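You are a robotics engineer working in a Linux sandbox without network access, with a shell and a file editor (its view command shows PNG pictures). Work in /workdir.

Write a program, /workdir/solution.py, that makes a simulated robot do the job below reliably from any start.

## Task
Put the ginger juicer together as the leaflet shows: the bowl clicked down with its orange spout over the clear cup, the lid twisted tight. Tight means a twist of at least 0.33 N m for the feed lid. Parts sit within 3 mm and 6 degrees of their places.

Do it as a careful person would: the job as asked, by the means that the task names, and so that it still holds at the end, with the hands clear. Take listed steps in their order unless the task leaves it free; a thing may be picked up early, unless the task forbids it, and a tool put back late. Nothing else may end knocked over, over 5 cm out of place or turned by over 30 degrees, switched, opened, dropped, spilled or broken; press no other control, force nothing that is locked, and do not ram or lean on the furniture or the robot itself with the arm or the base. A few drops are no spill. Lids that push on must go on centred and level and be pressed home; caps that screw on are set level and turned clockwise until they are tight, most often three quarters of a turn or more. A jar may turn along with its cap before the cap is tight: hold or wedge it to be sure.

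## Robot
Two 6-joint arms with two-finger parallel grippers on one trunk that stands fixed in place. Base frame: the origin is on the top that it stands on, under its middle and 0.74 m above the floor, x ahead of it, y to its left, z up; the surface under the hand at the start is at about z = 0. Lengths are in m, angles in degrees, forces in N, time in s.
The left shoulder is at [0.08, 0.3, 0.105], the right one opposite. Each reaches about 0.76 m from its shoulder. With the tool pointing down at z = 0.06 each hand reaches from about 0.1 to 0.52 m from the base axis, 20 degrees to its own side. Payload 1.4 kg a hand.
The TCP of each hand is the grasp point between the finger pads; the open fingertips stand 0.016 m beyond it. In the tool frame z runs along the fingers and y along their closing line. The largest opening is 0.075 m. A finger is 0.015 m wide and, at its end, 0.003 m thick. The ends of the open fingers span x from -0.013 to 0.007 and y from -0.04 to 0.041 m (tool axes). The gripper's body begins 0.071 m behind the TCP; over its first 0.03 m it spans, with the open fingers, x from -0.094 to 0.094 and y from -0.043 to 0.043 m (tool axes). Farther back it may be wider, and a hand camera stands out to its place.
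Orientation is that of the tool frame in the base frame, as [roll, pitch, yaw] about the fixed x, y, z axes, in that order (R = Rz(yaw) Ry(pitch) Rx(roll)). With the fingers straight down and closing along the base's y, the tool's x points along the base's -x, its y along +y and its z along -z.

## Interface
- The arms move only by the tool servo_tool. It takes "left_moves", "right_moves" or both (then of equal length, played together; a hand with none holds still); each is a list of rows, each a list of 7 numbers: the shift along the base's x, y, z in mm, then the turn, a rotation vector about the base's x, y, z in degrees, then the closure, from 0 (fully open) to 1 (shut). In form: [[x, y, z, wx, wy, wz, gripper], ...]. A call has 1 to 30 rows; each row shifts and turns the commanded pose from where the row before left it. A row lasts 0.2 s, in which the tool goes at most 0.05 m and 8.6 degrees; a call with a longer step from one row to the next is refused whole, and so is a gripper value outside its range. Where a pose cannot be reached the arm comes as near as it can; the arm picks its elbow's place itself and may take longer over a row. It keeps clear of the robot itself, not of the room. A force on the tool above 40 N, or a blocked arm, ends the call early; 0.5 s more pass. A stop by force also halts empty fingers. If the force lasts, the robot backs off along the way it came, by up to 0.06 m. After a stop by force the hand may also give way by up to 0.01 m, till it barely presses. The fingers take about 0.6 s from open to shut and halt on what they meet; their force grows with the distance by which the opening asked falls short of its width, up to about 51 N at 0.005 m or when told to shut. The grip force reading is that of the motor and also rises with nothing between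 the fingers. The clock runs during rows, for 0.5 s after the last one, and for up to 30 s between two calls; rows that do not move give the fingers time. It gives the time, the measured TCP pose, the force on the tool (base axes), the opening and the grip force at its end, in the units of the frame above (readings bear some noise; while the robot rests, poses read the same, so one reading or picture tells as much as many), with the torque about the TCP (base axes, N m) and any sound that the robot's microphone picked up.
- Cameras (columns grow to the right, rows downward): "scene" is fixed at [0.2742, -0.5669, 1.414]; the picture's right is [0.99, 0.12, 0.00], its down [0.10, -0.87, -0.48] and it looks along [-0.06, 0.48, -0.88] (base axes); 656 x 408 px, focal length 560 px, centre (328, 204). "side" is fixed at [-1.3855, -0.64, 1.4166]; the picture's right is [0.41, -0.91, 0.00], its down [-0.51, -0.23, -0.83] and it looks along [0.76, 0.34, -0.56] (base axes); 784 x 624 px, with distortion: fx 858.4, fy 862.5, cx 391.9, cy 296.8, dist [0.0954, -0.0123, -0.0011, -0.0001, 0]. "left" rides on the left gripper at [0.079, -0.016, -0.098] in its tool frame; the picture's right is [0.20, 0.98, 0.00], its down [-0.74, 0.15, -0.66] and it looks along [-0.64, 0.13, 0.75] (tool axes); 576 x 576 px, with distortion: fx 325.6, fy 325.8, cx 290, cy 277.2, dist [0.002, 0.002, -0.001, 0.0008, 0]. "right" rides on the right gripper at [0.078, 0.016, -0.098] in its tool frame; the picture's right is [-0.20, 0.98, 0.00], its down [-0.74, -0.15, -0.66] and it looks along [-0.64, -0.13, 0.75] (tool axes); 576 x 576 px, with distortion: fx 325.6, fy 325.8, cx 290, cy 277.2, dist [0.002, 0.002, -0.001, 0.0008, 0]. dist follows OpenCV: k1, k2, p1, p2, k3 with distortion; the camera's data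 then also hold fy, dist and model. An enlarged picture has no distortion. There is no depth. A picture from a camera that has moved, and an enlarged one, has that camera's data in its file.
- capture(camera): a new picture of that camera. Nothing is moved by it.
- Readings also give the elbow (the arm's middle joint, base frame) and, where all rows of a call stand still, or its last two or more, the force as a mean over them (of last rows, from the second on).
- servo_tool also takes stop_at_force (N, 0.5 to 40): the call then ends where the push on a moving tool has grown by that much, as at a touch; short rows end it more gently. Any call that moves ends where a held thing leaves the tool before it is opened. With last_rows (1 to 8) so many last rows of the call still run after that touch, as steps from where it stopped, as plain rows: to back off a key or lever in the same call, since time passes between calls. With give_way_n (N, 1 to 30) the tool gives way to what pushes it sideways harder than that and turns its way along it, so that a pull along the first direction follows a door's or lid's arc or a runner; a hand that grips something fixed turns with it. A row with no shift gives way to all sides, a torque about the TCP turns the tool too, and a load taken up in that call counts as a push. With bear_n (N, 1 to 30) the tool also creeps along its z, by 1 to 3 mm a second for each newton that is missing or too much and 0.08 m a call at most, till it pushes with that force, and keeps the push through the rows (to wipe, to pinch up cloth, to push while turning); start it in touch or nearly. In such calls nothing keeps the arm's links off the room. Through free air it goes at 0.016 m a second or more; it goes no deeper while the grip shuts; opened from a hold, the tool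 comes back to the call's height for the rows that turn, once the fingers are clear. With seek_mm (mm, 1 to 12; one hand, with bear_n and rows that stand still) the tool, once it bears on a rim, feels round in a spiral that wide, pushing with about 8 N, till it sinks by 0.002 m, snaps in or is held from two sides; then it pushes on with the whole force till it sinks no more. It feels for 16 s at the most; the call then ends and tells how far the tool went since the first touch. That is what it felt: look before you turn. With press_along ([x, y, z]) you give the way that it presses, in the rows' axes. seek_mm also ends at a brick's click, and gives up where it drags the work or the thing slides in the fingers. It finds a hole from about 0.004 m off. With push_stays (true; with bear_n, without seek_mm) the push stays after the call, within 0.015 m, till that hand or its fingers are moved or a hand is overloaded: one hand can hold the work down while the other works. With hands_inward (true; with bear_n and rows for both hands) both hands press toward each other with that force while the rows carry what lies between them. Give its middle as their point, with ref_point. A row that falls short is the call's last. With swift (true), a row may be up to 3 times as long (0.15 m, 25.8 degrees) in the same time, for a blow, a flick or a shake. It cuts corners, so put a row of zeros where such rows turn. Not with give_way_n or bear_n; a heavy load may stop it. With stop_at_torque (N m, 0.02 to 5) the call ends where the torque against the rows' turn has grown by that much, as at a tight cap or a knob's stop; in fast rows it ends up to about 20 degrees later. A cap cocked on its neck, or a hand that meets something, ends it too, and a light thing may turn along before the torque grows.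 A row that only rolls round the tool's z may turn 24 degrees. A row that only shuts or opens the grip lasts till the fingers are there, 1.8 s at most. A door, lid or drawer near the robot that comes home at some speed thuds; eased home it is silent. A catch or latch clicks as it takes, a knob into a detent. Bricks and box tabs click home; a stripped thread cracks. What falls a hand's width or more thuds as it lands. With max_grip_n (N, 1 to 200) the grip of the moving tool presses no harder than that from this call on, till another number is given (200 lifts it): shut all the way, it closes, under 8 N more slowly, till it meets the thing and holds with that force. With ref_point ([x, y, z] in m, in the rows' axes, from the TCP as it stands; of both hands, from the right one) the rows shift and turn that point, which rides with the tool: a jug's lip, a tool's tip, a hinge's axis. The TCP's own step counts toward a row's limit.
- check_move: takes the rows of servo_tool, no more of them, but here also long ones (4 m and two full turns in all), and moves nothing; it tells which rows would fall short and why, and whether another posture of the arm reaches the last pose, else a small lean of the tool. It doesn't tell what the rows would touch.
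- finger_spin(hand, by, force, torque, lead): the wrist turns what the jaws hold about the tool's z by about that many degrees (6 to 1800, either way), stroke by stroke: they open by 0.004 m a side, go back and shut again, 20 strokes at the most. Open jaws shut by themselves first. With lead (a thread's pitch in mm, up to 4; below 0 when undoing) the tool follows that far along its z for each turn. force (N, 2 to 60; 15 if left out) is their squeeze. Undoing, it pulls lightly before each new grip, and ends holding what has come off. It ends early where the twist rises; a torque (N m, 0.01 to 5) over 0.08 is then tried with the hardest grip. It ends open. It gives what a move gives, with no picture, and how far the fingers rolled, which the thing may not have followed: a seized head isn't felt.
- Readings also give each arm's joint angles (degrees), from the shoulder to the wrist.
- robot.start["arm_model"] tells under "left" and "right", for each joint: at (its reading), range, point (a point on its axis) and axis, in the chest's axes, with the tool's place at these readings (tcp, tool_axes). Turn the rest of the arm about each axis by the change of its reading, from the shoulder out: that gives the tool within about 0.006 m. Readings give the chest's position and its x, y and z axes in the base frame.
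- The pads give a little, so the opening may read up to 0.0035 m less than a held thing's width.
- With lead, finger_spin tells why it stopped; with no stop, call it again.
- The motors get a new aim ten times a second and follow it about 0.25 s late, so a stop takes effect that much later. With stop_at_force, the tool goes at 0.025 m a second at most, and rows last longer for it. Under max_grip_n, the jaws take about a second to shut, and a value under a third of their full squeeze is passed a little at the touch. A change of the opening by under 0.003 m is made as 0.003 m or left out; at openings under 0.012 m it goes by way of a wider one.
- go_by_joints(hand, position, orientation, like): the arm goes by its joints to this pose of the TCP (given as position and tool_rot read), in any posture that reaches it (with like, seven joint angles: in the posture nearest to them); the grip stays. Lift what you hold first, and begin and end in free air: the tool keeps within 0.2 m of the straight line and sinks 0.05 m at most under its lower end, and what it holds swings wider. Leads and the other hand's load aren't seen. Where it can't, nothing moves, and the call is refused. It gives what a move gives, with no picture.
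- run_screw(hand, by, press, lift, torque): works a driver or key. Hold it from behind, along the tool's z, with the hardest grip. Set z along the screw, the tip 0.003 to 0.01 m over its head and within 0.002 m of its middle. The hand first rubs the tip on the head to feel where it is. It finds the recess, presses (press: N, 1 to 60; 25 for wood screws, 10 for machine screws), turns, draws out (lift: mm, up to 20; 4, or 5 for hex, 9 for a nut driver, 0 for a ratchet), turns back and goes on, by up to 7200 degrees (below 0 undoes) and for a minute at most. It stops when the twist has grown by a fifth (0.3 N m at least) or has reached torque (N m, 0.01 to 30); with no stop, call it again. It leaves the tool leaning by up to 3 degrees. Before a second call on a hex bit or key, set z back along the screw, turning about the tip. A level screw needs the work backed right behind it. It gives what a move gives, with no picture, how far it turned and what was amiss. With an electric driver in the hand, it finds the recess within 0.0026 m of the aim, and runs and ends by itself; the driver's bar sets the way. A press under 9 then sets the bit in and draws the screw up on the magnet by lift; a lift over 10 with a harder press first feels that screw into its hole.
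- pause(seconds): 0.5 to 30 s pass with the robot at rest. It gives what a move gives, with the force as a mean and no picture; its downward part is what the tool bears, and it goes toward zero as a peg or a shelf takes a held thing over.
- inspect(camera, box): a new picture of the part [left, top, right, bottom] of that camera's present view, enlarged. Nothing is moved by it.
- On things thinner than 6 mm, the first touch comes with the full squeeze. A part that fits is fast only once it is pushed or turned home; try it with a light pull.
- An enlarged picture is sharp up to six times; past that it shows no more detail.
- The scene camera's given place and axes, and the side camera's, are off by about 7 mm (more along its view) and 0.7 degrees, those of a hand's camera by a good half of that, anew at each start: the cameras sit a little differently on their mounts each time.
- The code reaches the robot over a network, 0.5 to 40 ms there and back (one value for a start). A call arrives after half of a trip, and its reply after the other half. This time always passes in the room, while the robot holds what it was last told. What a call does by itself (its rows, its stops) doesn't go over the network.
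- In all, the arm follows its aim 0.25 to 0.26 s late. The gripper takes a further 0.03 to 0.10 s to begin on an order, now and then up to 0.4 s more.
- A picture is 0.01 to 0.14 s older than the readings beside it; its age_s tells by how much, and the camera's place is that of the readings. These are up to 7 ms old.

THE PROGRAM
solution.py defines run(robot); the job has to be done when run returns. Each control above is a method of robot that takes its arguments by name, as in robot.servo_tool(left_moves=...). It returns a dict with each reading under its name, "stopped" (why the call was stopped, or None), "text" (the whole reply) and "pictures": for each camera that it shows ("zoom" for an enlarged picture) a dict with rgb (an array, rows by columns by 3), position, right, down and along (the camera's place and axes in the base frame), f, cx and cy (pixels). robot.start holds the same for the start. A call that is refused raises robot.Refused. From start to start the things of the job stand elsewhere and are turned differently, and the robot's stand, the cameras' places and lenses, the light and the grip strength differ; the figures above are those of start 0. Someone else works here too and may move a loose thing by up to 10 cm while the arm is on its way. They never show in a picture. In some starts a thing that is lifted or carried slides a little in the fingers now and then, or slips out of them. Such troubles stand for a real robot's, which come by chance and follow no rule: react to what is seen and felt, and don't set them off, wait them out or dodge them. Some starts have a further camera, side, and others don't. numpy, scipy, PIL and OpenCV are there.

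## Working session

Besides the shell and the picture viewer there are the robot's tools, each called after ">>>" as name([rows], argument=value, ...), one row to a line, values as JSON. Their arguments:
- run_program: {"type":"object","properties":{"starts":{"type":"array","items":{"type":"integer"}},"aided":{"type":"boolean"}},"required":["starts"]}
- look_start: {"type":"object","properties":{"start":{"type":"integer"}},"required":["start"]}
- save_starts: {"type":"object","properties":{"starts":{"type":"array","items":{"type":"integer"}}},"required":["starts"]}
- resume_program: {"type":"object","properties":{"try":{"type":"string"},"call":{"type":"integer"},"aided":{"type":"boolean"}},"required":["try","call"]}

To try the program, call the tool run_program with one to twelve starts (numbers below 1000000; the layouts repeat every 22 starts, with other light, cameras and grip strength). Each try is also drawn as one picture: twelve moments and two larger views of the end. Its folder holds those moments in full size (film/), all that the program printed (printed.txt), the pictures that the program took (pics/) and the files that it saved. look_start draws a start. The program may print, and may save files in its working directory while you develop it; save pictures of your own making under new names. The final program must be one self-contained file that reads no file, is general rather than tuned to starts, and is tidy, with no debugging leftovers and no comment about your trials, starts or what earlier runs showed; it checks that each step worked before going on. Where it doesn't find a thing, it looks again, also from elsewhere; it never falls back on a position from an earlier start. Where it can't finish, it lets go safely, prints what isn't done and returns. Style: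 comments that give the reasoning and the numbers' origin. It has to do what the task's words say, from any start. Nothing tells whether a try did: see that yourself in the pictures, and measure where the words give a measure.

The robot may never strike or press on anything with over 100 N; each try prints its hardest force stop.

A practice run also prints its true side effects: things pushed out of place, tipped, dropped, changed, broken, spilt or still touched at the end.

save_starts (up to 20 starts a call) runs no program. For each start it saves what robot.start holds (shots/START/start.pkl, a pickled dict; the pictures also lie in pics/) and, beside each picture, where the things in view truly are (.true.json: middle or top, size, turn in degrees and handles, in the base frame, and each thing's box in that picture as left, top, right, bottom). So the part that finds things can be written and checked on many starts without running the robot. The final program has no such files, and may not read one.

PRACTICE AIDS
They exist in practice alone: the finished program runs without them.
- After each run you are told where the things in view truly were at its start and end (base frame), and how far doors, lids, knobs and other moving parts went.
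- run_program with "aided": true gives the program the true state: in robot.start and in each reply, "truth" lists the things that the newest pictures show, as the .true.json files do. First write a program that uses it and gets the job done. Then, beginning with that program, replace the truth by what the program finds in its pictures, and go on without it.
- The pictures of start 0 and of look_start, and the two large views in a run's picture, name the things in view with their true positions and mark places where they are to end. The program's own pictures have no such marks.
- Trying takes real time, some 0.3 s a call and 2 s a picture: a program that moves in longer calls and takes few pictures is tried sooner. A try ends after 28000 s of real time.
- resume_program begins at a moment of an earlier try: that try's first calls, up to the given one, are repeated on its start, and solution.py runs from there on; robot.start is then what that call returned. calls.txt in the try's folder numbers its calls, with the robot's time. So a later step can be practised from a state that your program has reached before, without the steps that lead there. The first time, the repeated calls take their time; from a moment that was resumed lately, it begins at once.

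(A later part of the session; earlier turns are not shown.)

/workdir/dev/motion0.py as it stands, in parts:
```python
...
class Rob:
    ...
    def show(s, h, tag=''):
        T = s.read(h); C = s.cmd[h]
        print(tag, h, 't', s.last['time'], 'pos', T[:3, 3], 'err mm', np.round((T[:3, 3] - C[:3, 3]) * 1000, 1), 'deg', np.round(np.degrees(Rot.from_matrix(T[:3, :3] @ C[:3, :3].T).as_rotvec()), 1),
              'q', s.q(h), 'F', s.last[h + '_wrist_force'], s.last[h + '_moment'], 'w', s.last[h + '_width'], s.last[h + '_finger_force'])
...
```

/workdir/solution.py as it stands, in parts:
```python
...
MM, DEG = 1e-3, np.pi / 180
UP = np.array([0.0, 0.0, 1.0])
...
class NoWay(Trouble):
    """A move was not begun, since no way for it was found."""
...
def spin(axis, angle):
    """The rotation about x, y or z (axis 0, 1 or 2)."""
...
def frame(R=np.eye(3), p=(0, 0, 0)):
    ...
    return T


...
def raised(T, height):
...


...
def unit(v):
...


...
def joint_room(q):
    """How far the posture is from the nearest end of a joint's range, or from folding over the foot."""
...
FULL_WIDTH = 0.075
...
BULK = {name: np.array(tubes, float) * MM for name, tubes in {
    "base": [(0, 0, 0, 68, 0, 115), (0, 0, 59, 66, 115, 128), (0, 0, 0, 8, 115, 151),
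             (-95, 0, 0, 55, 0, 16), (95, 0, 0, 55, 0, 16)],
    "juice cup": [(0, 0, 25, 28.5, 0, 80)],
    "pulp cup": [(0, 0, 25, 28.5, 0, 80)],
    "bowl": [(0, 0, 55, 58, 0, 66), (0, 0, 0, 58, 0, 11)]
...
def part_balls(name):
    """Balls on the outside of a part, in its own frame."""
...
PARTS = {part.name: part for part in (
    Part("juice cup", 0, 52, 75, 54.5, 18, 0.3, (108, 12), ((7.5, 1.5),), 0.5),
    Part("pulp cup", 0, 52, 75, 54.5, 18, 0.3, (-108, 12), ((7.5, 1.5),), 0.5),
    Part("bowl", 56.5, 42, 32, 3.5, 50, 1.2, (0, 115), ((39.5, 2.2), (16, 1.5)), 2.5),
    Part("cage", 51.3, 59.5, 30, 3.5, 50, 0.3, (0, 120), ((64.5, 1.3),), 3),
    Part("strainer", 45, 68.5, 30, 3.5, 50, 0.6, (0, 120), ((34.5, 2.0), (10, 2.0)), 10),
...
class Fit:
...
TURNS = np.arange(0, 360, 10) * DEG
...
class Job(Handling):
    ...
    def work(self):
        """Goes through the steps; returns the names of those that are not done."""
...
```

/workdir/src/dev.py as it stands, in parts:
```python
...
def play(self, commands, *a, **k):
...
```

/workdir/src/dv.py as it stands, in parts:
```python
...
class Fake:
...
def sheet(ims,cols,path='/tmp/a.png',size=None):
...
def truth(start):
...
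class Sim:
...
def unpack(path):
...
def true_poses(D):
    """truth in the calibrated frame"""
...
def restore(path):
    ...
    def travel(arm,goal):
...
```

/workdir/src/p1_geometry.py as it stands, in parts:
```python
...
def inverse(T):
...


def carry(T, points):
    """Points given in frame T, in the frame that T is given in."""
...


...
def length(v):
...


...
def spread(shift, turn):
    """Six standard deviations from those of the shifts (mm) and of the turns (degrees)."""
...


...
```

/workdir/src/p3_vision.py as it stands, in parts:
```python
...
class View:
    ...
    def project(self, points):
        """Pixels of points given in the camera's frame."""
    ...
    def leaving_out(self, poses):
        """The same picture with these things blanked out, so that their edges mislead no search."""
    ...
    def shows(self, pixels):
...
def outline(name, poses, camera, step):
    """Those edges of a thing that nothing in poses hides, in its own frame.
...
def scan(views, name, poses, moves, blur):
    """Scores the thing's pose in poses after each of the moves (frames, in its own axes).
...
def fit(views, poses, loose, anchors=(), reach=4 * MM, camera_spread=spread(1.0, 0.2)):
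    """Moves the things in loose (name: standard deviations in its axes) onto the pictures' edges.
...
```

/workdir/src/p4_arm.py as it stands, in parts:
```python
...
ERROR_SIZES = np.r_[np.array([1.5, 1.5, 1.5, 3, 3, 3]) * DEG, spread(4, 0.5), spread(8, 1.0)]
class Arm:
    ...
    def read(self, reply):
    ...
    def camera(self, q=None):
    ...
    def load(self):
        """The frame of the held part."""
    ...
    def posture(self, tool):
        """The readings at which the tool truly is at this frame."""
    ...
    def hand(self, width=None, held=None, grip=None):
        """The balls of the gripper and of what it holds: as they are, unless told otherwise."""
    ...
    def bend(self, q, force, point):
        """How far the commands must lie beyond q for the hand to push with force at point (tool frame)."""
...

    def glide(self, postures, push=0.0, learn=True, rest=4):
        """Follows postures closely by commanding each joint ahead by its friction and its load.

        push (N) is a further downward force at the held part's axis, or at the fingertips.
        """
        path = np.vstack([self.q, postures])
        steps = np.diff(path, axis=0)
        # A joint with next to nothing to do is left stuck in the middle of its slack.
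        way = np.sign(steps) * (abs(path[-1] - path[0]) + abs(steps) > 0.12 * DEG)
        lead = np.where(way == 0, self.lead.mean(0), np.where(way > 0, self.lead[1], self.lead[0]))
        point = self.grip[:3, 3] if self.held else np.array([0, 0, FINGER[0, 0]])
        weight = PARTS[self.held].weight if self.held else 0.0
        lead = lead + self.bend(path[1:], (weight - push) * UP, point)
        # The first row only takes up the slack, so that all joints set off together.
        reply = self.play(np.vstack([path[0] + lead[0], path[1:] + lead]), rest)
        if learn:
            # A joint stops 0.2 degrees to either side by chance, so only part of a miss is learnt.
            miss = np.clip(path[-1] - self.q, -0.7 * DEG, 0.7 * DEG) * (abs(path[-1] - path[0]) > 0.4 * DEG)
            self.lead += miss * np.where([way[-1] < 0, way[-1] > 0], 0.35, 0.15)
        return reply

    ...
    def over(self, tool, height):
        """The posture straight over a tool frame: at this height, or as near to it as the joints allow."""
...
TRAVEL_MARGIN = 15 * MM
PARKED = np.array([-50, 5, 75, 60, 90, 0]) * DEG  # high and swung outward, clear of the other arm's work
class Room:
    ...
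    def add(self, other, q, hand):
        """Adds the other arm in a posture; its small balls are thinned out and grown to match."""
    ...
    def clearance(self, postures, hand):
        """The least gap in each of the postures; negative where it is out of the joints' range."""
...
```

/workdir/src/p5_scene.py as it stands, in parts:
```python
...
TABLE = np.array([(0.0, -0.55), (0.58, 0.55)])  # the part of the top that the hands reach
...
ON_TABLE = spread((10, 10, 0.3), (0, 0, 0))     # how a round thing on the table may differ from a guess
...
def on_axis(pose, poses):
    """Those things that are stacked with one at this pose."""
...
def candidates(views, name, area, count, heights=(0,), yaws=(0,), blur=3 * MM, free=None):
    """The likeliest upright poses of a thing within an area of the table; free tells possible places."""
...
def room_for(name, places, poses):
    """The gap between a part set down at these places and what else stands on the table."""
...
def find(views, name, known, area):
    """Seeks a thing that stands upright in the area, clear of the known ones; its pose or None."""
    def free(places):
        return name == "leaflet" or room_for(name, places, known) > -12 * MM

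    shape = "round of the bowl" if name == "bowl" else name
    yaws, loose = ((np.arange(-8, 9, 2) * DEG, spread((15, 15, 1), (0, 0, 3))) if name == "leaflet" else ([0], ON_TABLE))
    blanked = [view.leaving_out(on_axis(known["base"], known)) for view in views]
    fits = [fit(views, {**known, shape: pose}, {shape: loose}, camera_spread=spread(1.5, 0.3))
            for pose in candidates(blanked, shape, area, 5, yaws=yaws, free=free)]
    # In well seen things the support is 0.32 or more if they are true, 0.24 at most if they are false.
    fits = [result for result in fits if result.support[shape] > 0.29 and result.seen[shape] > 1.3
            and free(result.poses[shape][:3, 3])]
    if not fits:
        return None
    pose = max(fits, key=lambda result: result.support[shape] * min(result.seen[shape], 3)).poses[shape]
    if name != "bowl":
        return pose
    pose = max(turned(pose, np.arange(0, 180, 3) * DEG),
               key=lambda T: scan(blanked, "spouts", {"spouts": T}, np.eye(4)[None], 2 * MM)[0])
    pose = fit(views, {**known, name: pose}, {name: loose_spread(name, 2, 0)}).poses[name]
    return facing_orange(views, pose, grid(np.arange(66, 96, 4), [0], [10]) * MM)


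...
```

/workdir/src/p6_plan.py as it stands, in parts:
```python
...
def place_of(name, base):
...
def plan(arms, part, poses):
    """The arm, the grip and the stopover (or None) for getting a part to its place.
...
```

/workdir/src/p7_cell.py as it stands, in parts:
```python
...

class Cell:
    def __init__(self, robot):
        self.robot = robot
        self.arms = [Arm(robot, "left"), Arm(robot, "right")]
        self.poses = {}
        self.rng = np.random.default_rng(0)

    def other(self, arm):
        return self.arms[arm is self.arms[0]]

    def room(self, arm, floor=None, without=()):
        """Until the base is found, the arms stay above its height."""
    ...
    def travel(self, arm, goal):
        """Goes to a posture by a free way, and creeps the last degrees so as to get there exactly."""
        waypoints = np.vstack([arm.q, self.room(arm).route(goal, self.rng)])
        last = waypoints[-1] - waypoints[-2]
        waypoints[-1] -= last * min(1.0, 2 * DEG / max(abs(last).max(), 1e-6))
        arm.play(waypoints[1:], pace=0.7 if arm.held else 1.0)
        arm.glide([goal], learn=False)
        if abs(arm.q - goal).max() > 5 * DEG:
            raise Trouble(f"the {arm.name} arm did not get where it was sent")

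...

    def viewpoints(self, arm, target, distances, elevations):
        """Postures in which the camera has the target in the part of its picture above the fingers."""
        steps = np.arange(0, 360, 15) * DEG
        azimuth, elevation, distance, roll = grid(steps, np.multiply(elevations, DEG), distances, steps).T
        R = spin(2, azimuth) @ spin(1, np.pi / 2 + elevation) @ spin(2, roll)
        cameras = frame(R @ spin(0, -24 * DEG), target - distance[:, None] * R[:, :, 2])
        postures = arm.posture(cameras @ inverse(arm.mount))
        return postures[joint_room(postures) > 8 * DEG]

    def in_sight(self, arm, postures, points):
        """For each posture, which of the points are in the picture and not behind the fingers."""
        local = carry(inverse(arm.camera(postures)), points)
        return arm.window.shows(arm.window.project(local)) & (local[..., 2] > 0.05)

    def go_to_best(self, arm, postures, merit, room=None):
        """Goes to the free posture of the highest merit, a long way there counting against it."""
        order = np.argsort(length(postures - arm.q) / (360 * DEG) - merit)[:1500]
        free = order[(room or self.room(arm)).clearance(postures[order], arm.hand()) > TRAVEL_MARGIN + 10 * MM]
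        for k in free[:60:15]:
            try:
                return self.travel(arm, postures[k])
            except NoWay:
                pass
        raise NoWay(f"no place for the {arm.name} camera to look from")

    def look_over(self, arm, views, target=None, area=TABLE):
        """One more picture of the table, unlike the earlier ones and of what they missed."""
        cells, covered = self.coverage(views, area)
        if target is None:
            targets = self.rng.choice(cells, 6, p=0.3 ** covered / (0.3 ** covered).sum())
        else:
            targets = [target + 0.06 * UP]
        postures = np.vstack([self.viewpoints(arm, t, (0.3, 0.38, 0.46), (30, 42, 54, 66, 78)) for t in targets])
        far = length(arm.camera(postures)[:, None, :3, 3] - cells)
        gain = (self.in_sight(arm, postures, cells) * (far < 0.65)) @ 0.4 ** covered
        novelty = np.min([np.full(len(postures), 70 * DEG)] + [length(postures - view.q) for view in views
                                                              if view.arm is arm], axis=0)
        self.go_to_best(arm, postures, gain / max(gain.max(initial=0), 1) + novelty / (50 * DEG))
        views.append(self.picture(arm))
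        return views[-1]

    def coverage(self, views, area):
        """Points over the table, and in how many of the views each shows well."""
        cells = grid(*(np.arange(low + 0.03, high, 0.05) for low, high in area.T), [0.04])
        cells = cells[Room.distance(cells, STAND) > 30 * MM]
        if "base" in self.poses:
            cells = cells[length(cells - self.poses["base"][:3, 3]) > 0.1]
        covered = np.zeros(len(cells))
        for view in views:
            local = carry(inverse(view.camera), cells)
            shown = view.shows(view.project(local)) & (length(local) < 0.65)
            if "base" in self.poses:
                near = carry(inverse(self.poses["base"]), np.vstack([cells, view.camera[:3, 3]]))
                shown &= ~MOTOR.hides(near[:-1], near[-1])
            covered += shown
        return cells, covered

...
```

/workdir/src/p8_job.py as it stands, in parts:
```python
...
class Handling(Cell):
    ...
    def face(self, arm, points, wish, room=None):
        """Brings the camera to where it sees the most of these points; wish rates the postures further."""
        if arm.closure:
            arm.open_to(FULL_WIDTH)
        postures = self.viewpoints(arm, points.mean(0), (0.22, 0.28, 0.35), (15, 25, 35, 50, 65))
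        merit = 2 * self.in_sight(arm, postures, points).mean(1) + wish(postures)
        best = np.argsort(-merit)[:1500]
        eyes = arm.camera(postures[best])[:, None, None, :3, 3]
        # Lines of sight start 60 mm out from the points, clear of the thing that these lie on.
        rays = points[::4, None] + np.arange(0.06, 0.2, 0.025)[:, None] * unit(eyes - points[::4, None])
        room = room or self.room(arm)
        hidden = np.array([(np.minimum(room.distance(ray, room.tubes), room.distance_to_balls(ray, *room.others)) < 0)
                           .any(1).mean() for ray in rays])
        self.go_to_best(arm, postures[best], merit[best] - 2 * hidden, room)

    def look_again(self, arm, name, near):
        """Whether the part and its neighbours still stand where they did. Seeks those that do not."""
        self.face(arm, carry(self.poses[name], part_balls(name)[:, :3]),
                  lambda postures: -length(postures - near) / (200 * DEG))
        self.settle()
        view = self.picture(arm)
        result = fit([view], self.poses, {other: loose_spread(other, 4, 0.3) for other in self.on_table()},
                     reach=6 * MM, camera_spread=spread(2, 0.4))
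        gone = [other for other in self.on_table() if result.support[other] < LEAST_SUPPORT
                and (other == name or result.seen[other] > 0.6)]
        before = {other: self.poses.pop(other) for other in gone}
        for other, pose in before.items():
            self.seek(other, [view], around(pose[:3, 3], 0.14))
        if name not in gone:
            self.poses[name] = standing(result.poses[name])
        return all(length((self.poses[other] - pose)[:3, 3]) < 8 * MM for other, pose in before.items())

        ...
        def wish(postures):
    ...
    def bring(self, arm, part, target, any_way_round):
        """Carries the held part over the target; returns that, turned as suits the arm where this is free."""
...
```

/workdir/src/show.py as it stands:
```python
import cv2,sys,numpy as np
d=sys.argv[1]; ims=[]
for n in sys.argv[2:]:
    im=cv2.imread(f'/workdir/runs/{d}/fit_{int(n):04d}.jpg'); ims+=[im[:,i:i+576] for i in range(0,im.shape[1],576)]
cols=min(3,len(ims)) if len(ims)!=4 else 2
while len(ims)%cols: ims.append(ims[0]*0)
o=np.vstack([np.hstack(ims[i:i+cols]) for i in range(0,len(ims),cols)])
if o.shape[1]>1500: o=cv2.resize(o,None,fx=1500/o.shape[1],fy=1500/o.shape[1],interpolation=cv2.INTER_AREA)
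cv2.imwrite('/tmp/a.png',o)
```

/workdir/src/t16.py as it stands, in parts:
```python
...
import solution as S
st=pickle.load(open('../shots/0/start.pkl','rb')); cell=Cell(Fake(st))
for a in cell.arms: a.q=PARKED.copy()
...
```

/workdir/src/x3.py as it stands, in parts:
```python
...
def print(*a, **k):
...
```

```bash
cd /workdir/src; cat > t19.py <<'E'
from dv import *
D=unpack('../runs/035_start48/find_0085.pkl'); T=true_poses(D); views=D['views']; known=D['poses']
print(T['juice cup'][:3,3])
ims=[]
for i,v in enumerate(views):
    P,*_=outline('juice cup',{**known,'juice cup':T['juice cup']},v.camera,.004)
    uv=v.project(carry(inverse(v.camera)@T['juice cup'],P)); sh=v.shows(uv)
    if sh.sum()>10:
        r=fit([v],{**known,'juice cup':T['juice cup']},{'juice cup':ON_TABLE},camera_spread=spread(1.5,.3))
        print(i,v.arm.name,sh.mean(),length(v.camera[:3,3]-T['juice cup'][:3,3]),r.support,r.seen)
        c=uv[sh].mean(0).astype(int); im=np.ascontiguousarray(v.image[...,::-1].clip(0,255).astype(np.uint8))
        im=cv2.copyMakeBorder(im,100,100,100,100,0); ims.append(cv2.resize(im[c[1]+20:c[1]+180,c[0]+20:c[0]+180],(320,320),interpolation=cv2.INTER_CUBIC))
sheet(ims,4)
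r=fit(views,{**known,'juice cup':T['juice cup']},{'juice cup':ON_TABLE},camera_spread=spread(1.5,.3)); print(r.support,r.seen)
blanked=[v.leaving_out(on_axis(known['base'],known)) for v in views]
for p in candidates(blanked,'juice cup',TABLE,8,free=lambda pl: room_for('juice cup',pl,known)>-.012):
    r=fit(views,{**known,'juice cup':p},{'juice cup':ON_TABLE},camera_spread=spread(1.5,.3)); print(p[:2,3],scan(blanked,'juice cup',{'juice cup':p},np.eye(4)[None],.003),r.support,r.seen)
E
python3 t19.py
```

```text
[0.178 0.338 0.   ]
1 left 0.68 0.3838846569385027 {'juice cup': np.float64(0.3902251451459688)} {'juice cup': np.float64(0.6647058823529411)}
4 left 0.28205128205128205 0.3429873112710721 {'juice cup': np.float64(0.6252494825495498)} {'juice cup': np.float64(0.2553191489361702)}
6 left 0.34 0.3536885093351826 {'juice cup': np.float64(0.7226944041069939)} {'juice cup': np.float64(0.29891304347826086)}
9 left 0.52 0.40375716942432704 {'juice cup': np.float64(0.5114339326789085)} {'juice cup': np.float64(0.5375)}
10 right 0.86 0.5002226103959007 {'juice cup': np.float64(0.3382060292724507)} {'juice cup': np.float64(0.8692307692307693)}
11 right 1.0 0.48573124759308617 {'juice cup': np.float64(0.2803059346744737)} {'juice cup': np.float64(1.0)}
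12 right 0.6298701298701299 0.48705476292631195 {'juice cup': np.float64(0.2032663213936435)} {'juice cup': np.float64(0.6176470588235294)}
13 right 0.4696132596685083 0.6245972599816904 {'juice cup': np.float64(0.3548874326091188)} {'juice cup': np.float64(0.46875)}
14 right 1.0 0.4835113002944403 {'juice cup': np.float64(0.3159837428381933)} {'juice cup': np.float64(1.0)}
15 right 0.48936170212765956 0.48697677086281327 {'juice cup': np.float64(0.227329288462674)} {'juice cup': np.float64(0.48936170212765956)}
16 right 1.0 0.518560072126038 {'juice cup': np.float64(0.3489885167607537)} {'juice cup': np.float64(1.0)}
18 right 1.0 0.4571649105803813 {'juice cup': np.float64(0.23470873135836728)} {'juice cup': np.float64(1.0)}
19 right 1.0 0.46862457045480915 {'juice cup': np.float64(0.28709029280220894)} {'juice cup': np.float64(1.0)}
{'juice cup': np.float64(0.3593142020905817)} {'juice cup': np.float64(9.186472160634217)}
[0.214 0.536] [0.202] {'juice cup': np.float64(0.19245188962594265)} {'juice cup': np.float64(6.494354082531839)}
[0.152 0.532] [0.157] {'juice cup': np.float64(0.21749113563499878)} {'juice cup': np.float64(4.174000520392623)}
[ 0.452 -0.326] [0.148] {'juice cup': np.float64(0.14538101425292438)} {'juice cup': np.float64(5.0665046081775245)}
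[0.495 0.355] [0.144] {'juice cup': np.float64(0.17554877307061412)} {'juice cup': np.float64(8.875155353652275)}
[0.233 0.222] [0.135] {'juice cup': np.float64(0.12406116028725594)} {'juice cup': np.float64(14.359387855678413)}
[0.176 0.341] [0.149] {'juice cup': np.float64(0.356950512431167)} {'juice cup': np.float64(9.163810285599894)}
[-0.     0.274] [0.136] {'juice cup': np.float64(0.1766628011006605)} {'juice cup': np.float64(3.6011925962972366)}
[0.238 0.393] [0.128] {'juice cup': np.float64(0.16103764673512733)} {'juice cup': np.float64(9.910325077574623)}
```

View /tmp/a.png

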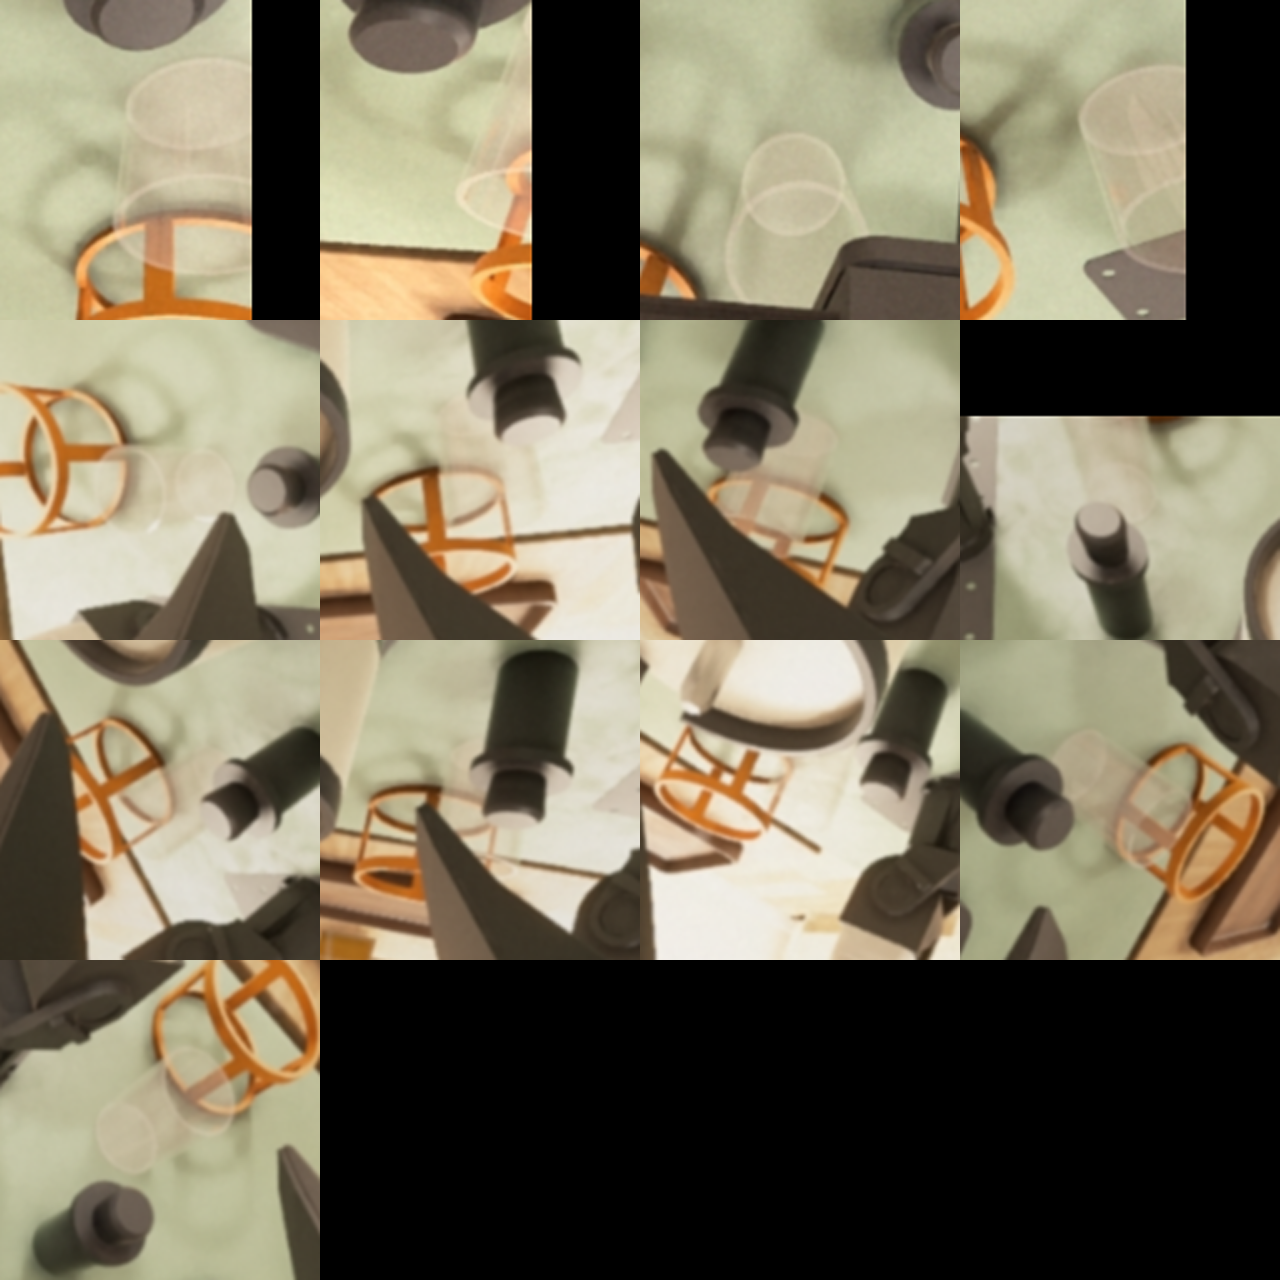

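```bash
cd /workdir/src; mkdir -p ../bak5; cp p*.py dev.py x3.py dv.py ../bak5/; python3 - <<'E'
import re
def sub(f,a,b):
    s=open(f).read(); assert s.count(a)==1,(f,a,s.count(a)); open(f,'w').write(s.replace(a,b))
sub('p4_arm.py','''    def glide(self, postures, push=0.0, learn=True, rest=4):''','''    def glide(self, postures, push=0.0, learn=True, rest=4, pace=1.0):''')
sub('p4_arm.py','''        lead = lead + self.bend(path[1:], (weight - push) * UP, point)
        # The first row only takes up the slack, so that all joints set off together.
        reply = self.play(np.vstack([path[0] + lead[0], path[1:] + lead]), rest)
''','''        lead = lead + self.bend(path[1:], (weight - push) * UP, point)
        # At the start and at each corner, a row only takes up the slack, so that all joints set off together.
        corner = np.r_[True, (unit(steps[1:]) * unit(steps[:-1])).sum(1) < 0.9]
        commands = np.stack([path[:-1] + lead, path[1:] + lead], 1)[np.c_[corner, np.ones_like(corner)]]
        reply = self.play(commands, rest, pace)
''')
sub('p7_cell.py','''        arm.play(waypoints[1:], pace=0.7 if arm.held else 1.0)
''','''        arm.glide(waypoints[1:], learn=False, rest=0, pace=0.7 if arm.held else 1.0)
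''')
s=open('p7_cell.py').read()
a=s.index('    def viewpoints('); b=s.index('    def in_sight(')
s=s[:a]+'''    def viewpoints(self, arm, targets, distances, elevations, leeway):
        """Random postures from which a target is seen at a distance and an elevation within these ranges.

        The fingers leave the upper half of the picture free. The target is within leeway of its
        middle, which is 24 degrees above the camera's axis. All angles are in degrees.
        """
        count = 60000  # some hundredths of them can be reached
        ranges = np.array([(0, 360), elevations, (0, 360), (24 - leeway / 2, 24 + leeway / 2), (-leeway, leeway)])
        azimuth, elevation, roll, above, beside = self.rng.uniform(*ranges.T * DEG, (count, 5)).T
        R = spin(2, azimuth) @ spin(1, np.pi / 2 + elevation) @ spin(2, roll)
        places = self.rng.choice(targets, count) - self.rng.uniform(*distances, (count, 1)) * R[:, :, 2]
        postures = arm.posture(frame(R @ spin(0, -above) @ spin(1, beside), places) @ inverse(arm.mount))
        return postures[joint_room(postures) > 6 * DEG]

'''+s[b:]
a=s.index('    def go_to_best('); b=s.index('    def look_over(')
s=s[:a]+'''    def best_free(self, arm, postures, merit, room):
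        """The numbers of the best 300 or so postures that are free, a long way there counting against them."""
        order = np.argsort(length(postures - arm.q) / (360 * DEG) - merit)
        free = []
        for batch in np.array_split(order, len(order) // 500 + 1):
            if len(free) < 300:
                free += list(batch[room.clearance(postures[batch], arm.hand()) > TRAVEL_MARGIN + 8 * MM])
        return np.array(free, int)

    def go_to_first(self, arm, postures):
        """Goes to the first of the postures to which a way is found."""
        for _ in range(5):
            if len(postures):
                try:
                    return self.travel(arm, postures[0])
                except NoWay:
                    postures = postures[length(postures - postures[0]) > 40 * DEG]
        raise NoWay(f"no place for the {arm.name} camera to look from")

'''+s[b:]
open('p7_cell.py','w').write(s)
sub('p7_cell.py','''        postures = np.vstack([self.viewpoints(arm, t, (0.3, 0.38, 0.46), (30, 42, 54, 66, 78)) for t in targets])
        far = length(arm.camera(postures)[:, None, :3, 3] - cells)
        gain = (self.in_sight(arm, postures, cells) * (far < 0.65)) @ 0.4 ** covered
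''','''        postures = self.viewpoints(arm, targets, (0.28, 0.46), (28, 80), 8)
        gain = (self.in_sight(arm, postures, cells) * sharpness(arm.camera(postures), cells)) @ 0.4 ** covered
''')
sub('p7_cell.py','''        self.go_to_best(arm, postures, gain / max(gain.max(initial=0), 1) + novelty / (50 * DEG))
''','''        merit = gain / max(gain.max(initial=0), 1e-6) + novelty / (50 * DEG)
        self.go_to_first(arm, postures[self.best_free(arm, postures, merit, self.room(arm))])
''')
sub('p7_cell.py','''            targets = self.rng.choice(cells, 6, p=0.3 ** covered / (0.3 ** covered).sum())
''','''            targets = self.rng.choice(cells, 30, p=0.3 ** covered / (0.3 ** covered).sum())
''')
sub('p7_cell.py','''            local = carry(inverse(view.camera), cells)
            shown = view.shows(view.project(local)) & (length(local) < 0.65)
''','''            shown = view.shows(view.project(carry(inverse(view.camera), cells)))
''')
sub('p7_cell.py','''            covered += shown
''','''            covered += shown * sharpness(view.camera, cells)
''')
sub('p7_cell.py','''class Cell:
''','''def sharpness(camera, points):
    """From 0 to 1: how well things at these points show. The clear cup's thin rims fade beyond 0.35 m."""
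    return np.interp(length(camera[..., None, :3, 3] - points), (0.35, 0.7), (1, 0))


class Cell:
''')
sub('p8_job.py','''        postures = self.viewpoints(arm, points.mean(0), (0.22, 0.28, 0.35), (15, 25, 35, 50, 65))
        merit = 2 * self.in_sight(arm, postures, points).mean(1) + wish(postures)
        best = np.argsort(-merit)[:1500]
''','''        room = room or self.room(arm)
        postures = self.viewpoints(arm, points.mean(0)[None], (0.2, 0.42), (10, 75), 26)
        merit = 2 * self.in_sight(arm, postures, points).mean(1) + wish(postures)
        best = self.best_free(arm, postures, merit, room)
''')
sub('p8_job.py','''        room = room or self.room(arm)
        hidden =''','''        hidden =''')
sub('p8_job.py','''        self.go_to_best(arm, postures[best], merit[best] - 2 * hidden, room)
''','''        self.go_to_first(arm, postures[best[np.argsort(2 * hidden - merit[best])]])
''')
sub('p8_job.py','''        self.face(arm, carry(self.poses[name], part_balls(name)[:, :3]),
                  lambda postures: -length(postures - near) / (200 * DEG))
''','''        points = carry(self.poses[name], part_balls(name)[:, :3])
        self.face(arm, points, lambda postures: sharpness(arm.camera(postures), points[:1])[:, 0]
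                  - length(postures - near) / (200 * DEG))
''')
sub('p5_scene.py','candidates(blanked, shape, area, 5,','candidates(blanked, shape, area, 12 if name == "juice cup" else 5,')
E
cat > dry.py <<'E'
"""kinematic dry run of the whole job with the truth for eyes"""
from dv import *
import solution as S, builtins
st=pickle.load(open('../shots/0/start.pkl','rb'))
S.print=lambda *a,**k: LOG.append(' '.join(map(str,a))) if str(a[0]).startswith(('TROUBLE','Trying')) else None
def glide(self,postures,**k):
    self.q=np.array(postures[-1]); self.command=self.q.copy(); COUNT[0]+=1
    if k.get('push',0)>20: self.heard+='snap'
    self.moment=np.array([0,0,COUNT[1]*.05]); COUNT[1]+=k.get('push',0)==3
Arm.glide=glide; Arm.play=lambda s,c,*a,**k: glide(s,c) if len(c) else None
def open_to(s,w): s.width=w; s.closure=1-w/FULL_WIDTH
def shut(s,f): s.width=PARTS[s.held].width*MM; s.closure=1
Arm.open_to=open_to; Arm.shut=shut
Job.settle=lambda s:None; Job.picture=lambda s,*a:None
class One(dict):
    def __missing__(s,k): return 1.0
S.fit=lambda views,poses,loose,*a,**k: Fit(poses,One(),One(),{})
S.scan=lambda v,n,p,m,b: np.ones(len(m))
Job.meet_hexagon=lambda s,arm,t:t
_po=Job.post_observer
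def po(s,arm,part,target,tools):
    r=_po(s,arm,part,target,tools); o=s.other(arm); mouth=raised(target,part.gates[0][0]*MM); way=(o.camera()-mouth)[:3,3]
    ring=BULK[part.name][:,3].max()*spin(2,TURNS[::3])[:,:,0]; pts=np.vstack([carry(mouth,ring+z*UP) for z in (-.04,0,.04)])
    own=unit((arm.camera()-target)[:2,3])
    OUT.append(f"{part.name[:4]} {arm.name[0]} d{length(way):.2f} e{np.arcsin(unit(way)[2])/DEG:.0f} a{np.arccos(unit(way[:2])@own)/DEG:.0f} s{s.in_sight(o,o.q[None],pts).mean():.1f}")
    return r
Job.post_observer=po
seed=int(sys.argv[1])
for s in map(int,sys.argv[2:]) if sys.argv[2:] else range(20):
    job=Job(Fake(st)); LOG=[]; OUT=[]; COUNT=[0,0]; t=time.time(); rng=np.random.default_rng(seed*100+s); job.rng=rng
    for a in job.arms: a.q=PARKED.copy(); a.errors=rng.normal(size=18)*ERROR_SIZES*.7
    job.poses=truth(s); job.survey=lambda:None
    try: left=job.work()
    except Trouble as e: left=repr(e)
    builtins.print(s,'LEFT',left,f'{time.time()-t:.0f}s',' | '.join(OUT)); [builtins.print('    ',l) for l in LOG]; sys.stdout.flush()
E
./build.sh; export OMP_NUM_THREADS=1 OPENBLAS_NUM_THREADS=1; (python3 dry.py 1 0 1 2 3 4 5 6 7 8 9 > /tmp/d1.txt 2>&1 & python3 dry.py 1 10 11 12 13 14 15 16 17 18 19 > /tmp/d2.txt 2>&1; wait); cat /tmp/d1.txt /tmp/d2.txt
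```

```text
0 LEFT [] 15s juic r d0.31 e27 a97 s1.0 | pulp l d0.32 e25 a83 s1.0 | bowl l d0.31 e22 a92 s1.0 | cage l d0.30 e11 a106 s1.0 | stra l d0.31 e19 a105 s1.0 | auge l d0.28 e23 a92 s1.0 | lid r d0.30 e24 a106 s1.0 | push l d0.22 e19 a92 s1.0
1 LEFT [] 16s juic r d0.36 e40 a88 s1.0 | pulp l d0.34 e33 a116 s1.0 | bowl l d0.35 e19 a94 s1.0 | cage l d0.28 e21 a88 s1.0 | stra r d0.30 e21 a94 s1.0 | auge r d0.28 e23 a107 s1.0 | lid r d0.30 e17 a97 s1.0 | push r d0.23 e18 a91 s1.0
2 LEFT [] 15s juic r d0.39 e40 a88 s1.0 | pulp l d0.33 e41 a80 s1.0 | bowl l d0.29 e22 a93 s1.0 | cage l d0.33 e15 a105 s1.0 | stra l d0.28 e18 a115 s1.0 | auge l d0.27 e21 a95 s1.0 | lid r d0.28 e26 a101 s0.6 | push r d0.22 e31 a74 s0.9
3 LEFT [] 16s juic r d0.34 e44 a96 s1.0 | pulp l d0.35 e38 a71 s1.0 | bowl l d0.37 e24 a75 s1.0 | cage l d0.29 e15 a119 s1.0 | stra r d0.28 e22 a72 s1.0 | auge r d0.30 e24 a86 s1.0 | lid r d0.31 e10 a89 s1.0 | push r d0.25 e20 a90 s1.0
4 LEFT [] 20s juic r d0.35 e24 a84 s1.0 | pulp l d0.35 e23 a83 s1.0 | bowl l d0.34 e14 a63 s1.0 | cage l d0.33 e17 a98 s1.0 | stra l d0.28 e17 a91 s1.0 | auge l d0.29 e15 a103 s1.0 | lid l d0.29 e16 a92 s1.0 | push r d0.24 e20 a85 s1.0
5 LEFT [] 18s juic r d0.33 e36 a96 s1.0 | pulp l d0.30 e27 a83 s1.0 | bowl l d0.31 e24 a101 s1.0 | cage r d0.30 e21 a77 s1.0 | stra l d0.28 e15 a95 s1.0 | auge l d0.29 e24 a87 s1.0 | lid r d0.30 e27 a100 s1.0 | push r d0.22 e20 a86 s1.0
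6 LEFT [] 17s juic r d0.35 e39 a99 s1.0 | pulp l d0.34 e27 a89 s1.0 | bowl l d0.34 e15 a64 s1.0 | cage l d0.29 e18 a105 s1.0 | stra l d0.30 e21 a100 s1.0 | auge r d0.26 e17 a122 s1.0 | lid l d0.33 e12 a78 s1.0 | push l d0.25 e21 a90 s1.0
7 LEFT [] 16s juic r d0.35 e45 a90 s1.0 | pulp l d0.35 e34 a101 s1.0 | bowl l d0.32 e20 a115 s1.0 | cage l d0.28 e18 a108 s1.0 | stra l d0.28 e18 a105 s1.0 | auge r d0.29 e21 a85 s1.0 | lid r d0.32 e21 a89 s1.0 | push l d0.24 e21 a91 s1.0
8 LEFT [] 19s juic r d0.32 e25 a105 s1.0 | pulp l d0.30 e29 a80 s1.0 | bowl l d0.29 e21 a74 s1.0 | cage l d0.30 e20 a86 s1.0 | stra r d0.30 e19 a89 s1.0 | auge r d0.24 e27 a73 s1.0 | lid r d0.31 e19 a90 s1.0 | push r d0.22 e21 a94 s1.0
9 LEFT [] 15s juic r d0.34 e30 a98 s1.0 | pulp l d0.34 e36 a85 s1.0 | bowl l d0.41 e21 a57 s1.0 | cage l d0.32 e18 a97 s1.0 | stra l d0.27 e20 a88 s1.0 | auge l d0.27 e14 a73 s1.0 | lid l d0.28 e13 a86 s1.0 | push l d0.23 e21 a89 s1.0
10 LEFT [] 17s juic r d0.32 e26 a96 s1.0 | pulp l d0.34 e26 a98 s1.0 | bowl l d0.37 e13 a55 s1.0 | cage l d0.28 e30 a93 s0.9 | stra l d0.29 e22 a97 s1.0 | auge r d0.26 e10 a83 s1.0 | lid r d0.29 e12 a125 s1.0 | push l d0.25 e20 a90 s1.0
11 LEFT [] 16s juic r d0.35 e35 a101 s1.0 | pulp l d0.33 e34 a82 s1.0 | bowl l d0.31 e35 a87 s1.0 | cage l d0.32 e24 a109 s1.0 | stra l d0.29 e20 a100 s1.0 | auge r d0.27 e15 a103 s1.0 | lid r d0.31 e17 a102 s1.0 | push r d0.23 e20 a91 s1.0
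12 LEFT [] 15s juic r d0.38 e34 a92 s1.0 | pulp l d0.41 e34 a80 s1.0 | bowl l d0.30 e20 a95 s1.0 | cage l d0.32 e16 a116 s1.0 | stra l d0.31 e20 a85 s1.0 | auge l d0.26 e21 a102 s1.0 | lid l d0.33 e14 a87 s1.0 | push r d0.23 e14 a86 s1.0
13 LEFT [] 27s juic r d0.34 e39 a90 s1.0 | pulp l d0.37 e36 a86 s1.0 | bowl l d0.30 e24 a113 s1.0 | cage r d0.28 e20 a117 s1.0 | stra r d0.30 e19 a119 s1.0 | auge r d0.29 e11 a82 s1.0 | lid r d0.30 e19 a93 s1.0 | push l d0.22 e19 a87 s1.0
14 LEFT [] 17s juic r d0.36 e45 a116 s1.0 | pulp l d0.34 e37 a88 s1.0 | bowl l d0.28 e20 a107 s1.0 | cage l d0.35 e18 a82 s1.0 | stra l d0.31 e20 a93 s1.0 | auge r d0.27 e14 a92 s1.0 | lid r d0.28 e24 a97 s1.0 | push r d0.23 e18 a91 s1.0
15 LEFT [] 15s juic r d0.35 e38 a95 s1.0 | pulp l d0.34 e35 a89 s1.0 | bowl l d0.30 e21 a113 s1.0 | cage l d0.28 e17 a93 s1.0 | stra r d0.29 e23 a70 s1.0 | auge r d0.31 e17 a93 s1.0 | lid r d0.30 e15 a99 s1.0 | push r d0.23 e23 a86 s1.0
16 LEFT [] 16s juic r d0.31 e30 a83 s1.0 | pulp l d0.30 e29 a96 s1.0 | bowl l d0.29 e23 a74 s1.0 | cage r d0.37 e19 a76 s1.0 | stra r d0.30 e21 a94 s1.0 | auge r d0.33 e17 a93 s1.0 | lid r d0.32 e22 a92 s1.0 | push r d0.23 e19 a89 s1.0
17 LEFT [] 20s juic r d0.34 e35 a95 s1.0 | pulp l d0.34 e28 a87 s1.0 | bowl l d0.35 e20 a63 s1.0 | cage l d0.33 e24 a119 s1.0 | stra l d0.27 e19 a101 s1.0 | auge l d0.30 e23 a107 s1.0 | lid r d0.31 e24 a131 s0.9 | push r d0.23 e19 a72 s1.0
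18 LEFT [] 22s juic r d0.36 e44 a95 s1.0 | pulp l d0.32 e35 a81 s1.0 | bowl l d0.30 e22 a87 s1.0 | cage l d0.38 e18 a71 s1.0 | stra l d0.26 e19 a75 s1.0 | auge l d0.27 e26 a103 s1.0 | lid r d0.32 e20 a130 s0.9 | push l d0.23 e22 a91 s1.0
     TROUBLE Trying to set the lid in its place: no place for the left camera to look from.
     TROUBLE Trying to set the lid in its place: no place for the left camera to look from.
     TROUBLE Trying to set the lid in its place: no place for the left camera to look from.
     TROUBLE Trying to set the lid in its place: no place for the left camera to look from.
19 LEFT [] 15s juic r d0.39 e39 a89 s1.0 | pulp l d0.32 e27 a97 s1.0 | bowl l d0.32 e33 a89 s1.0 | cage r d0.31 e20 a90 s1.0 | stra r d0.27 e17 a48 s1.0 | auge r d0.29 e12 a72 s1.0 | lid r d0.36 e23 a78 s1.0 | push r d0.25 e19 a90 s1.0
```

```bash
cd /workdir/src; cat > t17.py <<'E'
from dv import *
job=restore('../runs/035_start44/state_431.pkl')
for a in job.arms: a.q=PARKED.copy(); a.width=.075
part=PARTS['lid']; arm,grip,_=plan(job.arms,part,job.poses); arm.held,arm.grip,arm.width='lid',grip,.0475
arm.q=arm.over(job.poses['lid']@inverse(grip),.118)
target=job.bring(arm,part,place_of('lid',job.poses['base']),True); print(arm.q/DEG, arm.camera()[:3,3])
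obs=job.other(arm); mouth=raised(target,.007)[:3,3]
room=job.room(obs); room.add(arm,arm.posture(target@inverse(arm.grip)),arm.hand())
for dist in ((.2,.3),(.3,.42),(.42,.6)):
  for el in ((-15,0),(0,10),(10,30),(30,75)):
    P=job.viewpoints(obs,mouth[None],dist,el,26); c=room.clearance(P,obs.hand()); F=P[c>.023]
    print(dist,el,len(P),len(F), (obs.camera(F[:3])[:,:3,3]).round(2).tolist(), (F[:2]/DEG).round(0).tolist())
E
python3 t17.py
```

```text
[57.927 24.391 45.857 53.587 87.712  2.216] [0.257 0.039 0.304]
(0.2, 0.3) (-15, 0) 193 4 [[0.21, 0.38, 0.15], [0.14, 0.36, 0.18], [0.18, 0.36, 0.16]] [[-33.0, -10.0, 116.0, 75.0, 27.0, -70.0], [-47.0, -36.0, 124.0, 80.0, 27.0, -68.0]]
(0.2, 0.3) (0, 10) 892 44 [[0.14, 0.36, 0.21], [0.12, 0.31, 0.23], [0.19, 0.38, 0.2]] [[-44.0, -35.0, 116.0, 81.0, 30.0, -62.0], [-23.0, -39.0, 115.0, 77.0, 37.0, -38.0]]
(0.2, 0.3) (10, 30) 2280 45 [[0.13, 0.24, 0.28], [0.17, 0.32, 0.23], [0.2, 0.39, 0.26]] [[-43.0, -39.0, 125.0, 82.0, 45.0, 24.0], [-39.0, -8.0, 117.0, 77.0, 28.0, -14.0]]
(0.2, 0.3) (30, 75) 1895 19 [[0.2, 0.29, 0.38], [0.25, 0.3, 0.31], [0.21, 0.29, 0.37]] [[-47.0, -22.0, 110.0, 79.0, 27.0, 45.0], [-41.0, -20.0, 133.0, 73.0, 29.0, 68.0]]
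(0.3, 0.42) (-15, 0) 86 0 [] []
(0.3, 0.42) (0, 10) 4 4 [[0.21, 0.42, 0.23], [0.03, 0.15, 0.2], [0.03, 0.17, 0.23]] [[-39.0, -35.0, 114.0, 71.0, 29.0, -90.0], [102.0, -33.0, 118.0, 72.0, 151.0, 56.0]]
(0.3, 0.42) (10, 30) 5 4 [[0.04, 0.15, 0.24], [0.03, 0.1, 0.3], [0.17, 0.4, 0.27]] [[94.0, -26.0, 104.0, 78.0, 140.0, 47.0], [90.0, -33.0, 101.0, 76.0, 140.0, 78.0]]
(0.3, 0.42) (30, 75) 25 0 [] []
(0.42, 0.6) (-15, 0) 5 0 [] []
(0.42, 0.6) (0, 10) 0 0 [] []
(0.42, 0.6) (10, 30) 0 0 [] []
(0.42, 0.6) (30, 75) 0 0 [] []
```

```bash
cd /workdir/runs/035_start45; sed -n '10,40p' dbg.txt | cut -c1-190; ls pics | head -0
```

```text
== checkpoint survey  cpu 98: call 71
PLAN juice cup right 40 None
  [79] look_again juice cup (-148.1,194.6,0.4) lean(0.0,-0.5) yaw 89.3 sup 0.48/1.0 moved 1.1mm 0.5d  | true[79] (-147,193,0..80) tilt 0 yaw 133
  [79] look_again bowl (151.6,303.9,-1.2) lean(0.0,0.1) yaw -99.6 sup 0.48/0.7 moved 1.6mm 0.4d  | true[79] (152,301,0..66) tilt 0 yaw -99
  [79] look_again cage (-83.8,307.1,0.4) lean(-0.1,0.0) yaw 89.3 sup 0.54/0.8 moved 1.3mm 0.1d  | true[79] (-82,307,0..70) tilt 0 yaw -86
  [85] reach juice cup (-149.6,195.4,3.0) lean(0.2,-0.3) yaw 89.3 sup 0.52/0.9 moved 3.5mm 0.3d  | true[85] (-147,193,0..80) tilt 0 yaw 133
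  [90] watch juice cup (-150.5,196.5,118.9) lean(1.4,-2.4) yaw 89.3 sup 0.25/0.7 moved 3.1mm 2.5d  | true[90] (-147,193,117..197) tilt 0 yaw 133
  [90] watch juice cup (-155.5,214.2,108.2) lean(4.2,-6.7) yaw 89.7 sup 0.26/0.7 moved 2.5mm 3.0d  | true[90] (-147,193,117..197) tilt 0 yaw 133
  [99] watch juice cup (-0.1,-108.6,117.9) lean(-1.9,-2.9) yaw 49.9 sup 0.18/1.4 moved 2.0mm 3.7d base:0.66/1.1 | true[99] (-7,-120,128..214) tilt 6 yaw 97
  [99] watch juice cup (4.5,-99.8,107.9) lean(-2.2,-6.7) yaw 50.4 sup 0.20/1.5 moved 1.8mm 1.8d base:0.66/1.1 | true[99] (-7,-120,128..214) tilt 6 yaw 97
TROUBLE Trying to set the juice cup in its place: the juice cup is not to be made out in the hand.
  [107] watch juice cup (0.3,-340.2,119.7) lean(-1.4,-0.2) yaw -0.7 sup 0.31/0.9 moved 2.5mm 1.6d  | true[107] (-9,-341,128..215) tilt 6 yaw 46
  [107] watch juice cup (-13.2,-343.6,127.7) lean(13.9,3.6) yaw -0.7 sup 0.48/0.9 moved 3.5mm 2.8d  | true[107] (-9,-341,128..215) tilt 6 yaw 46
PLAN juice cup right 40 None
  [118] look_again juice cup (-0.2,-338.8,0.1) lean(-0.3,-0.0) yaw -0.7 sup 0.61/1.0 moved 3.9mm 0.3d  | true[118] (0,-339,0..80) tilt 0 yaw 46
  [118] look_again auger (131.6,-19.9,-1.9) lean(0.0,0.0) yaw 89.3 sup 0.51/1.0 moved 3.4mm 0.0d  | true[118] (131,-22,0..82) tilt 0 yaw -81
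  [118] look_again lid (193.5,-318.5,0.6) lean(0.0,0.1) yaw 89.3 sup 0.66/0.8 moved 1.0mm 0.1d  | true[118] (195,-319,0..100) tilt 0 yaw 154
  [124] reach juice cup (1.3,-338.1,1.0) lean(-1.0,-0.3) yaw -0.7 sup 0.52/0.9 moved 1.9mm 1.1d  | true[124] (0,-339,0..80) tilt 0 yaw 46
  [129] watch juice cup (-1.8,-338.0,117.0) lean(-0.4,1.7) yaw -0.9 sup 0.36/0.8 moved 3.2mm 2.6d  | true[129] (-2,-338,116..197) tilt 1 yaw 46
  [129] watch juice cup (-2.9,-338.2,117.8) lean(0.4,1.0) yaw -0.8 sup 0.41/0.8 moved 2.4mm 1.6d  | true[129] (-2,-338,116..197) tilt 1 yaw 46
  [137] watch juice cup (-0.5,-107.8,117.0) lean(0.5,-1.4) yaw 50.1 sup 0.31/1.3 moved 2.9mm 1.4d base:0.62/1.1 | true[137] (0,-109,115..198) tilt 2 yaw 96
  [137] watch juice cup (1.9,-96.4,110.4) lean(-1.6,-12.7) yaw 50.4 sup 0.20/1.3 moved 4.4mm 2.0d base:0.62/1.1 | true[137] (0,-109,115..198) tilt 2 yaw 96
  [141] watch juice cup (1.2,-105.6,54.1) lean(-1.7,-0.0) yaw 50.1 sup 0.50/1.4 moved 1.9mm 1.5d base:0.61/1.2 | true[141] (1,-106,53..134) tilt 1 yaw 95
  [141] watch juice cup (5.1,-95.7,51.1) lean(-0.8,3.1) yaw 50.2 sup 0.30/1.5 moved 2.7mm 1.1d base:0.61/1.2 | true[141] (1,-106,53..134) tilt 1 yaw 95
  [145] watch juice cup (-0.3,-106.3,32.9) lean(-1.0,0.4) yaw 50.1 sup 0.45/1.4 moved 1.5mm 0.9d base:0.57/1.3 | true[145] (0,-106,31..113) tilt 2 yaw 95
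  [149] watch juice cup (-0.3,-108.1,25.0) lean(0.4,-0.1) yaw 49.8 sup 0.50/1.4 moved 0.3mm 0.4d base:0.55/1.3 | true[149] (1,-108,22..106) tilt 3 yaw 95
  [153] watch juice cup (0.5,-107.6,18.3) lean(1.4,-0.4) yaw 50.1 sup 0.57/1.4 moved 1.2mm 1.7d base:0.56/1.3 | true[153] (2,-108,16..99) tilt 3 yaw 95
GATE juice cup 0 1.3
  [160] sits juice cup (-1.0,-106.7,12.2) lean(0.3,0.2) yaw 50.0 sup 0.59/1.6 moved 1.6mm 0.4d base:0.57/1.3 | true[160] (-1,-107,12..92) tilt 0 yaw 95
  [160] sits juice cup (-1.0,-106.7,12.2) lean(0.3,0.2) yaw 50.0 sup 0.59/1.6 moved 1.6mm 0.5d base:0.57/1.3 | true[160] (-1,-107,12..92) tilt 0 yaw 95
SITS juice cup 1.6705927258137119 0.20115981477571848 0.37821537830910995 0.5924006633475284
```

```bash
cd /workdir/src; python3 show.py 035_start45 85 90 99 129 137
```

```text
(no output)
```

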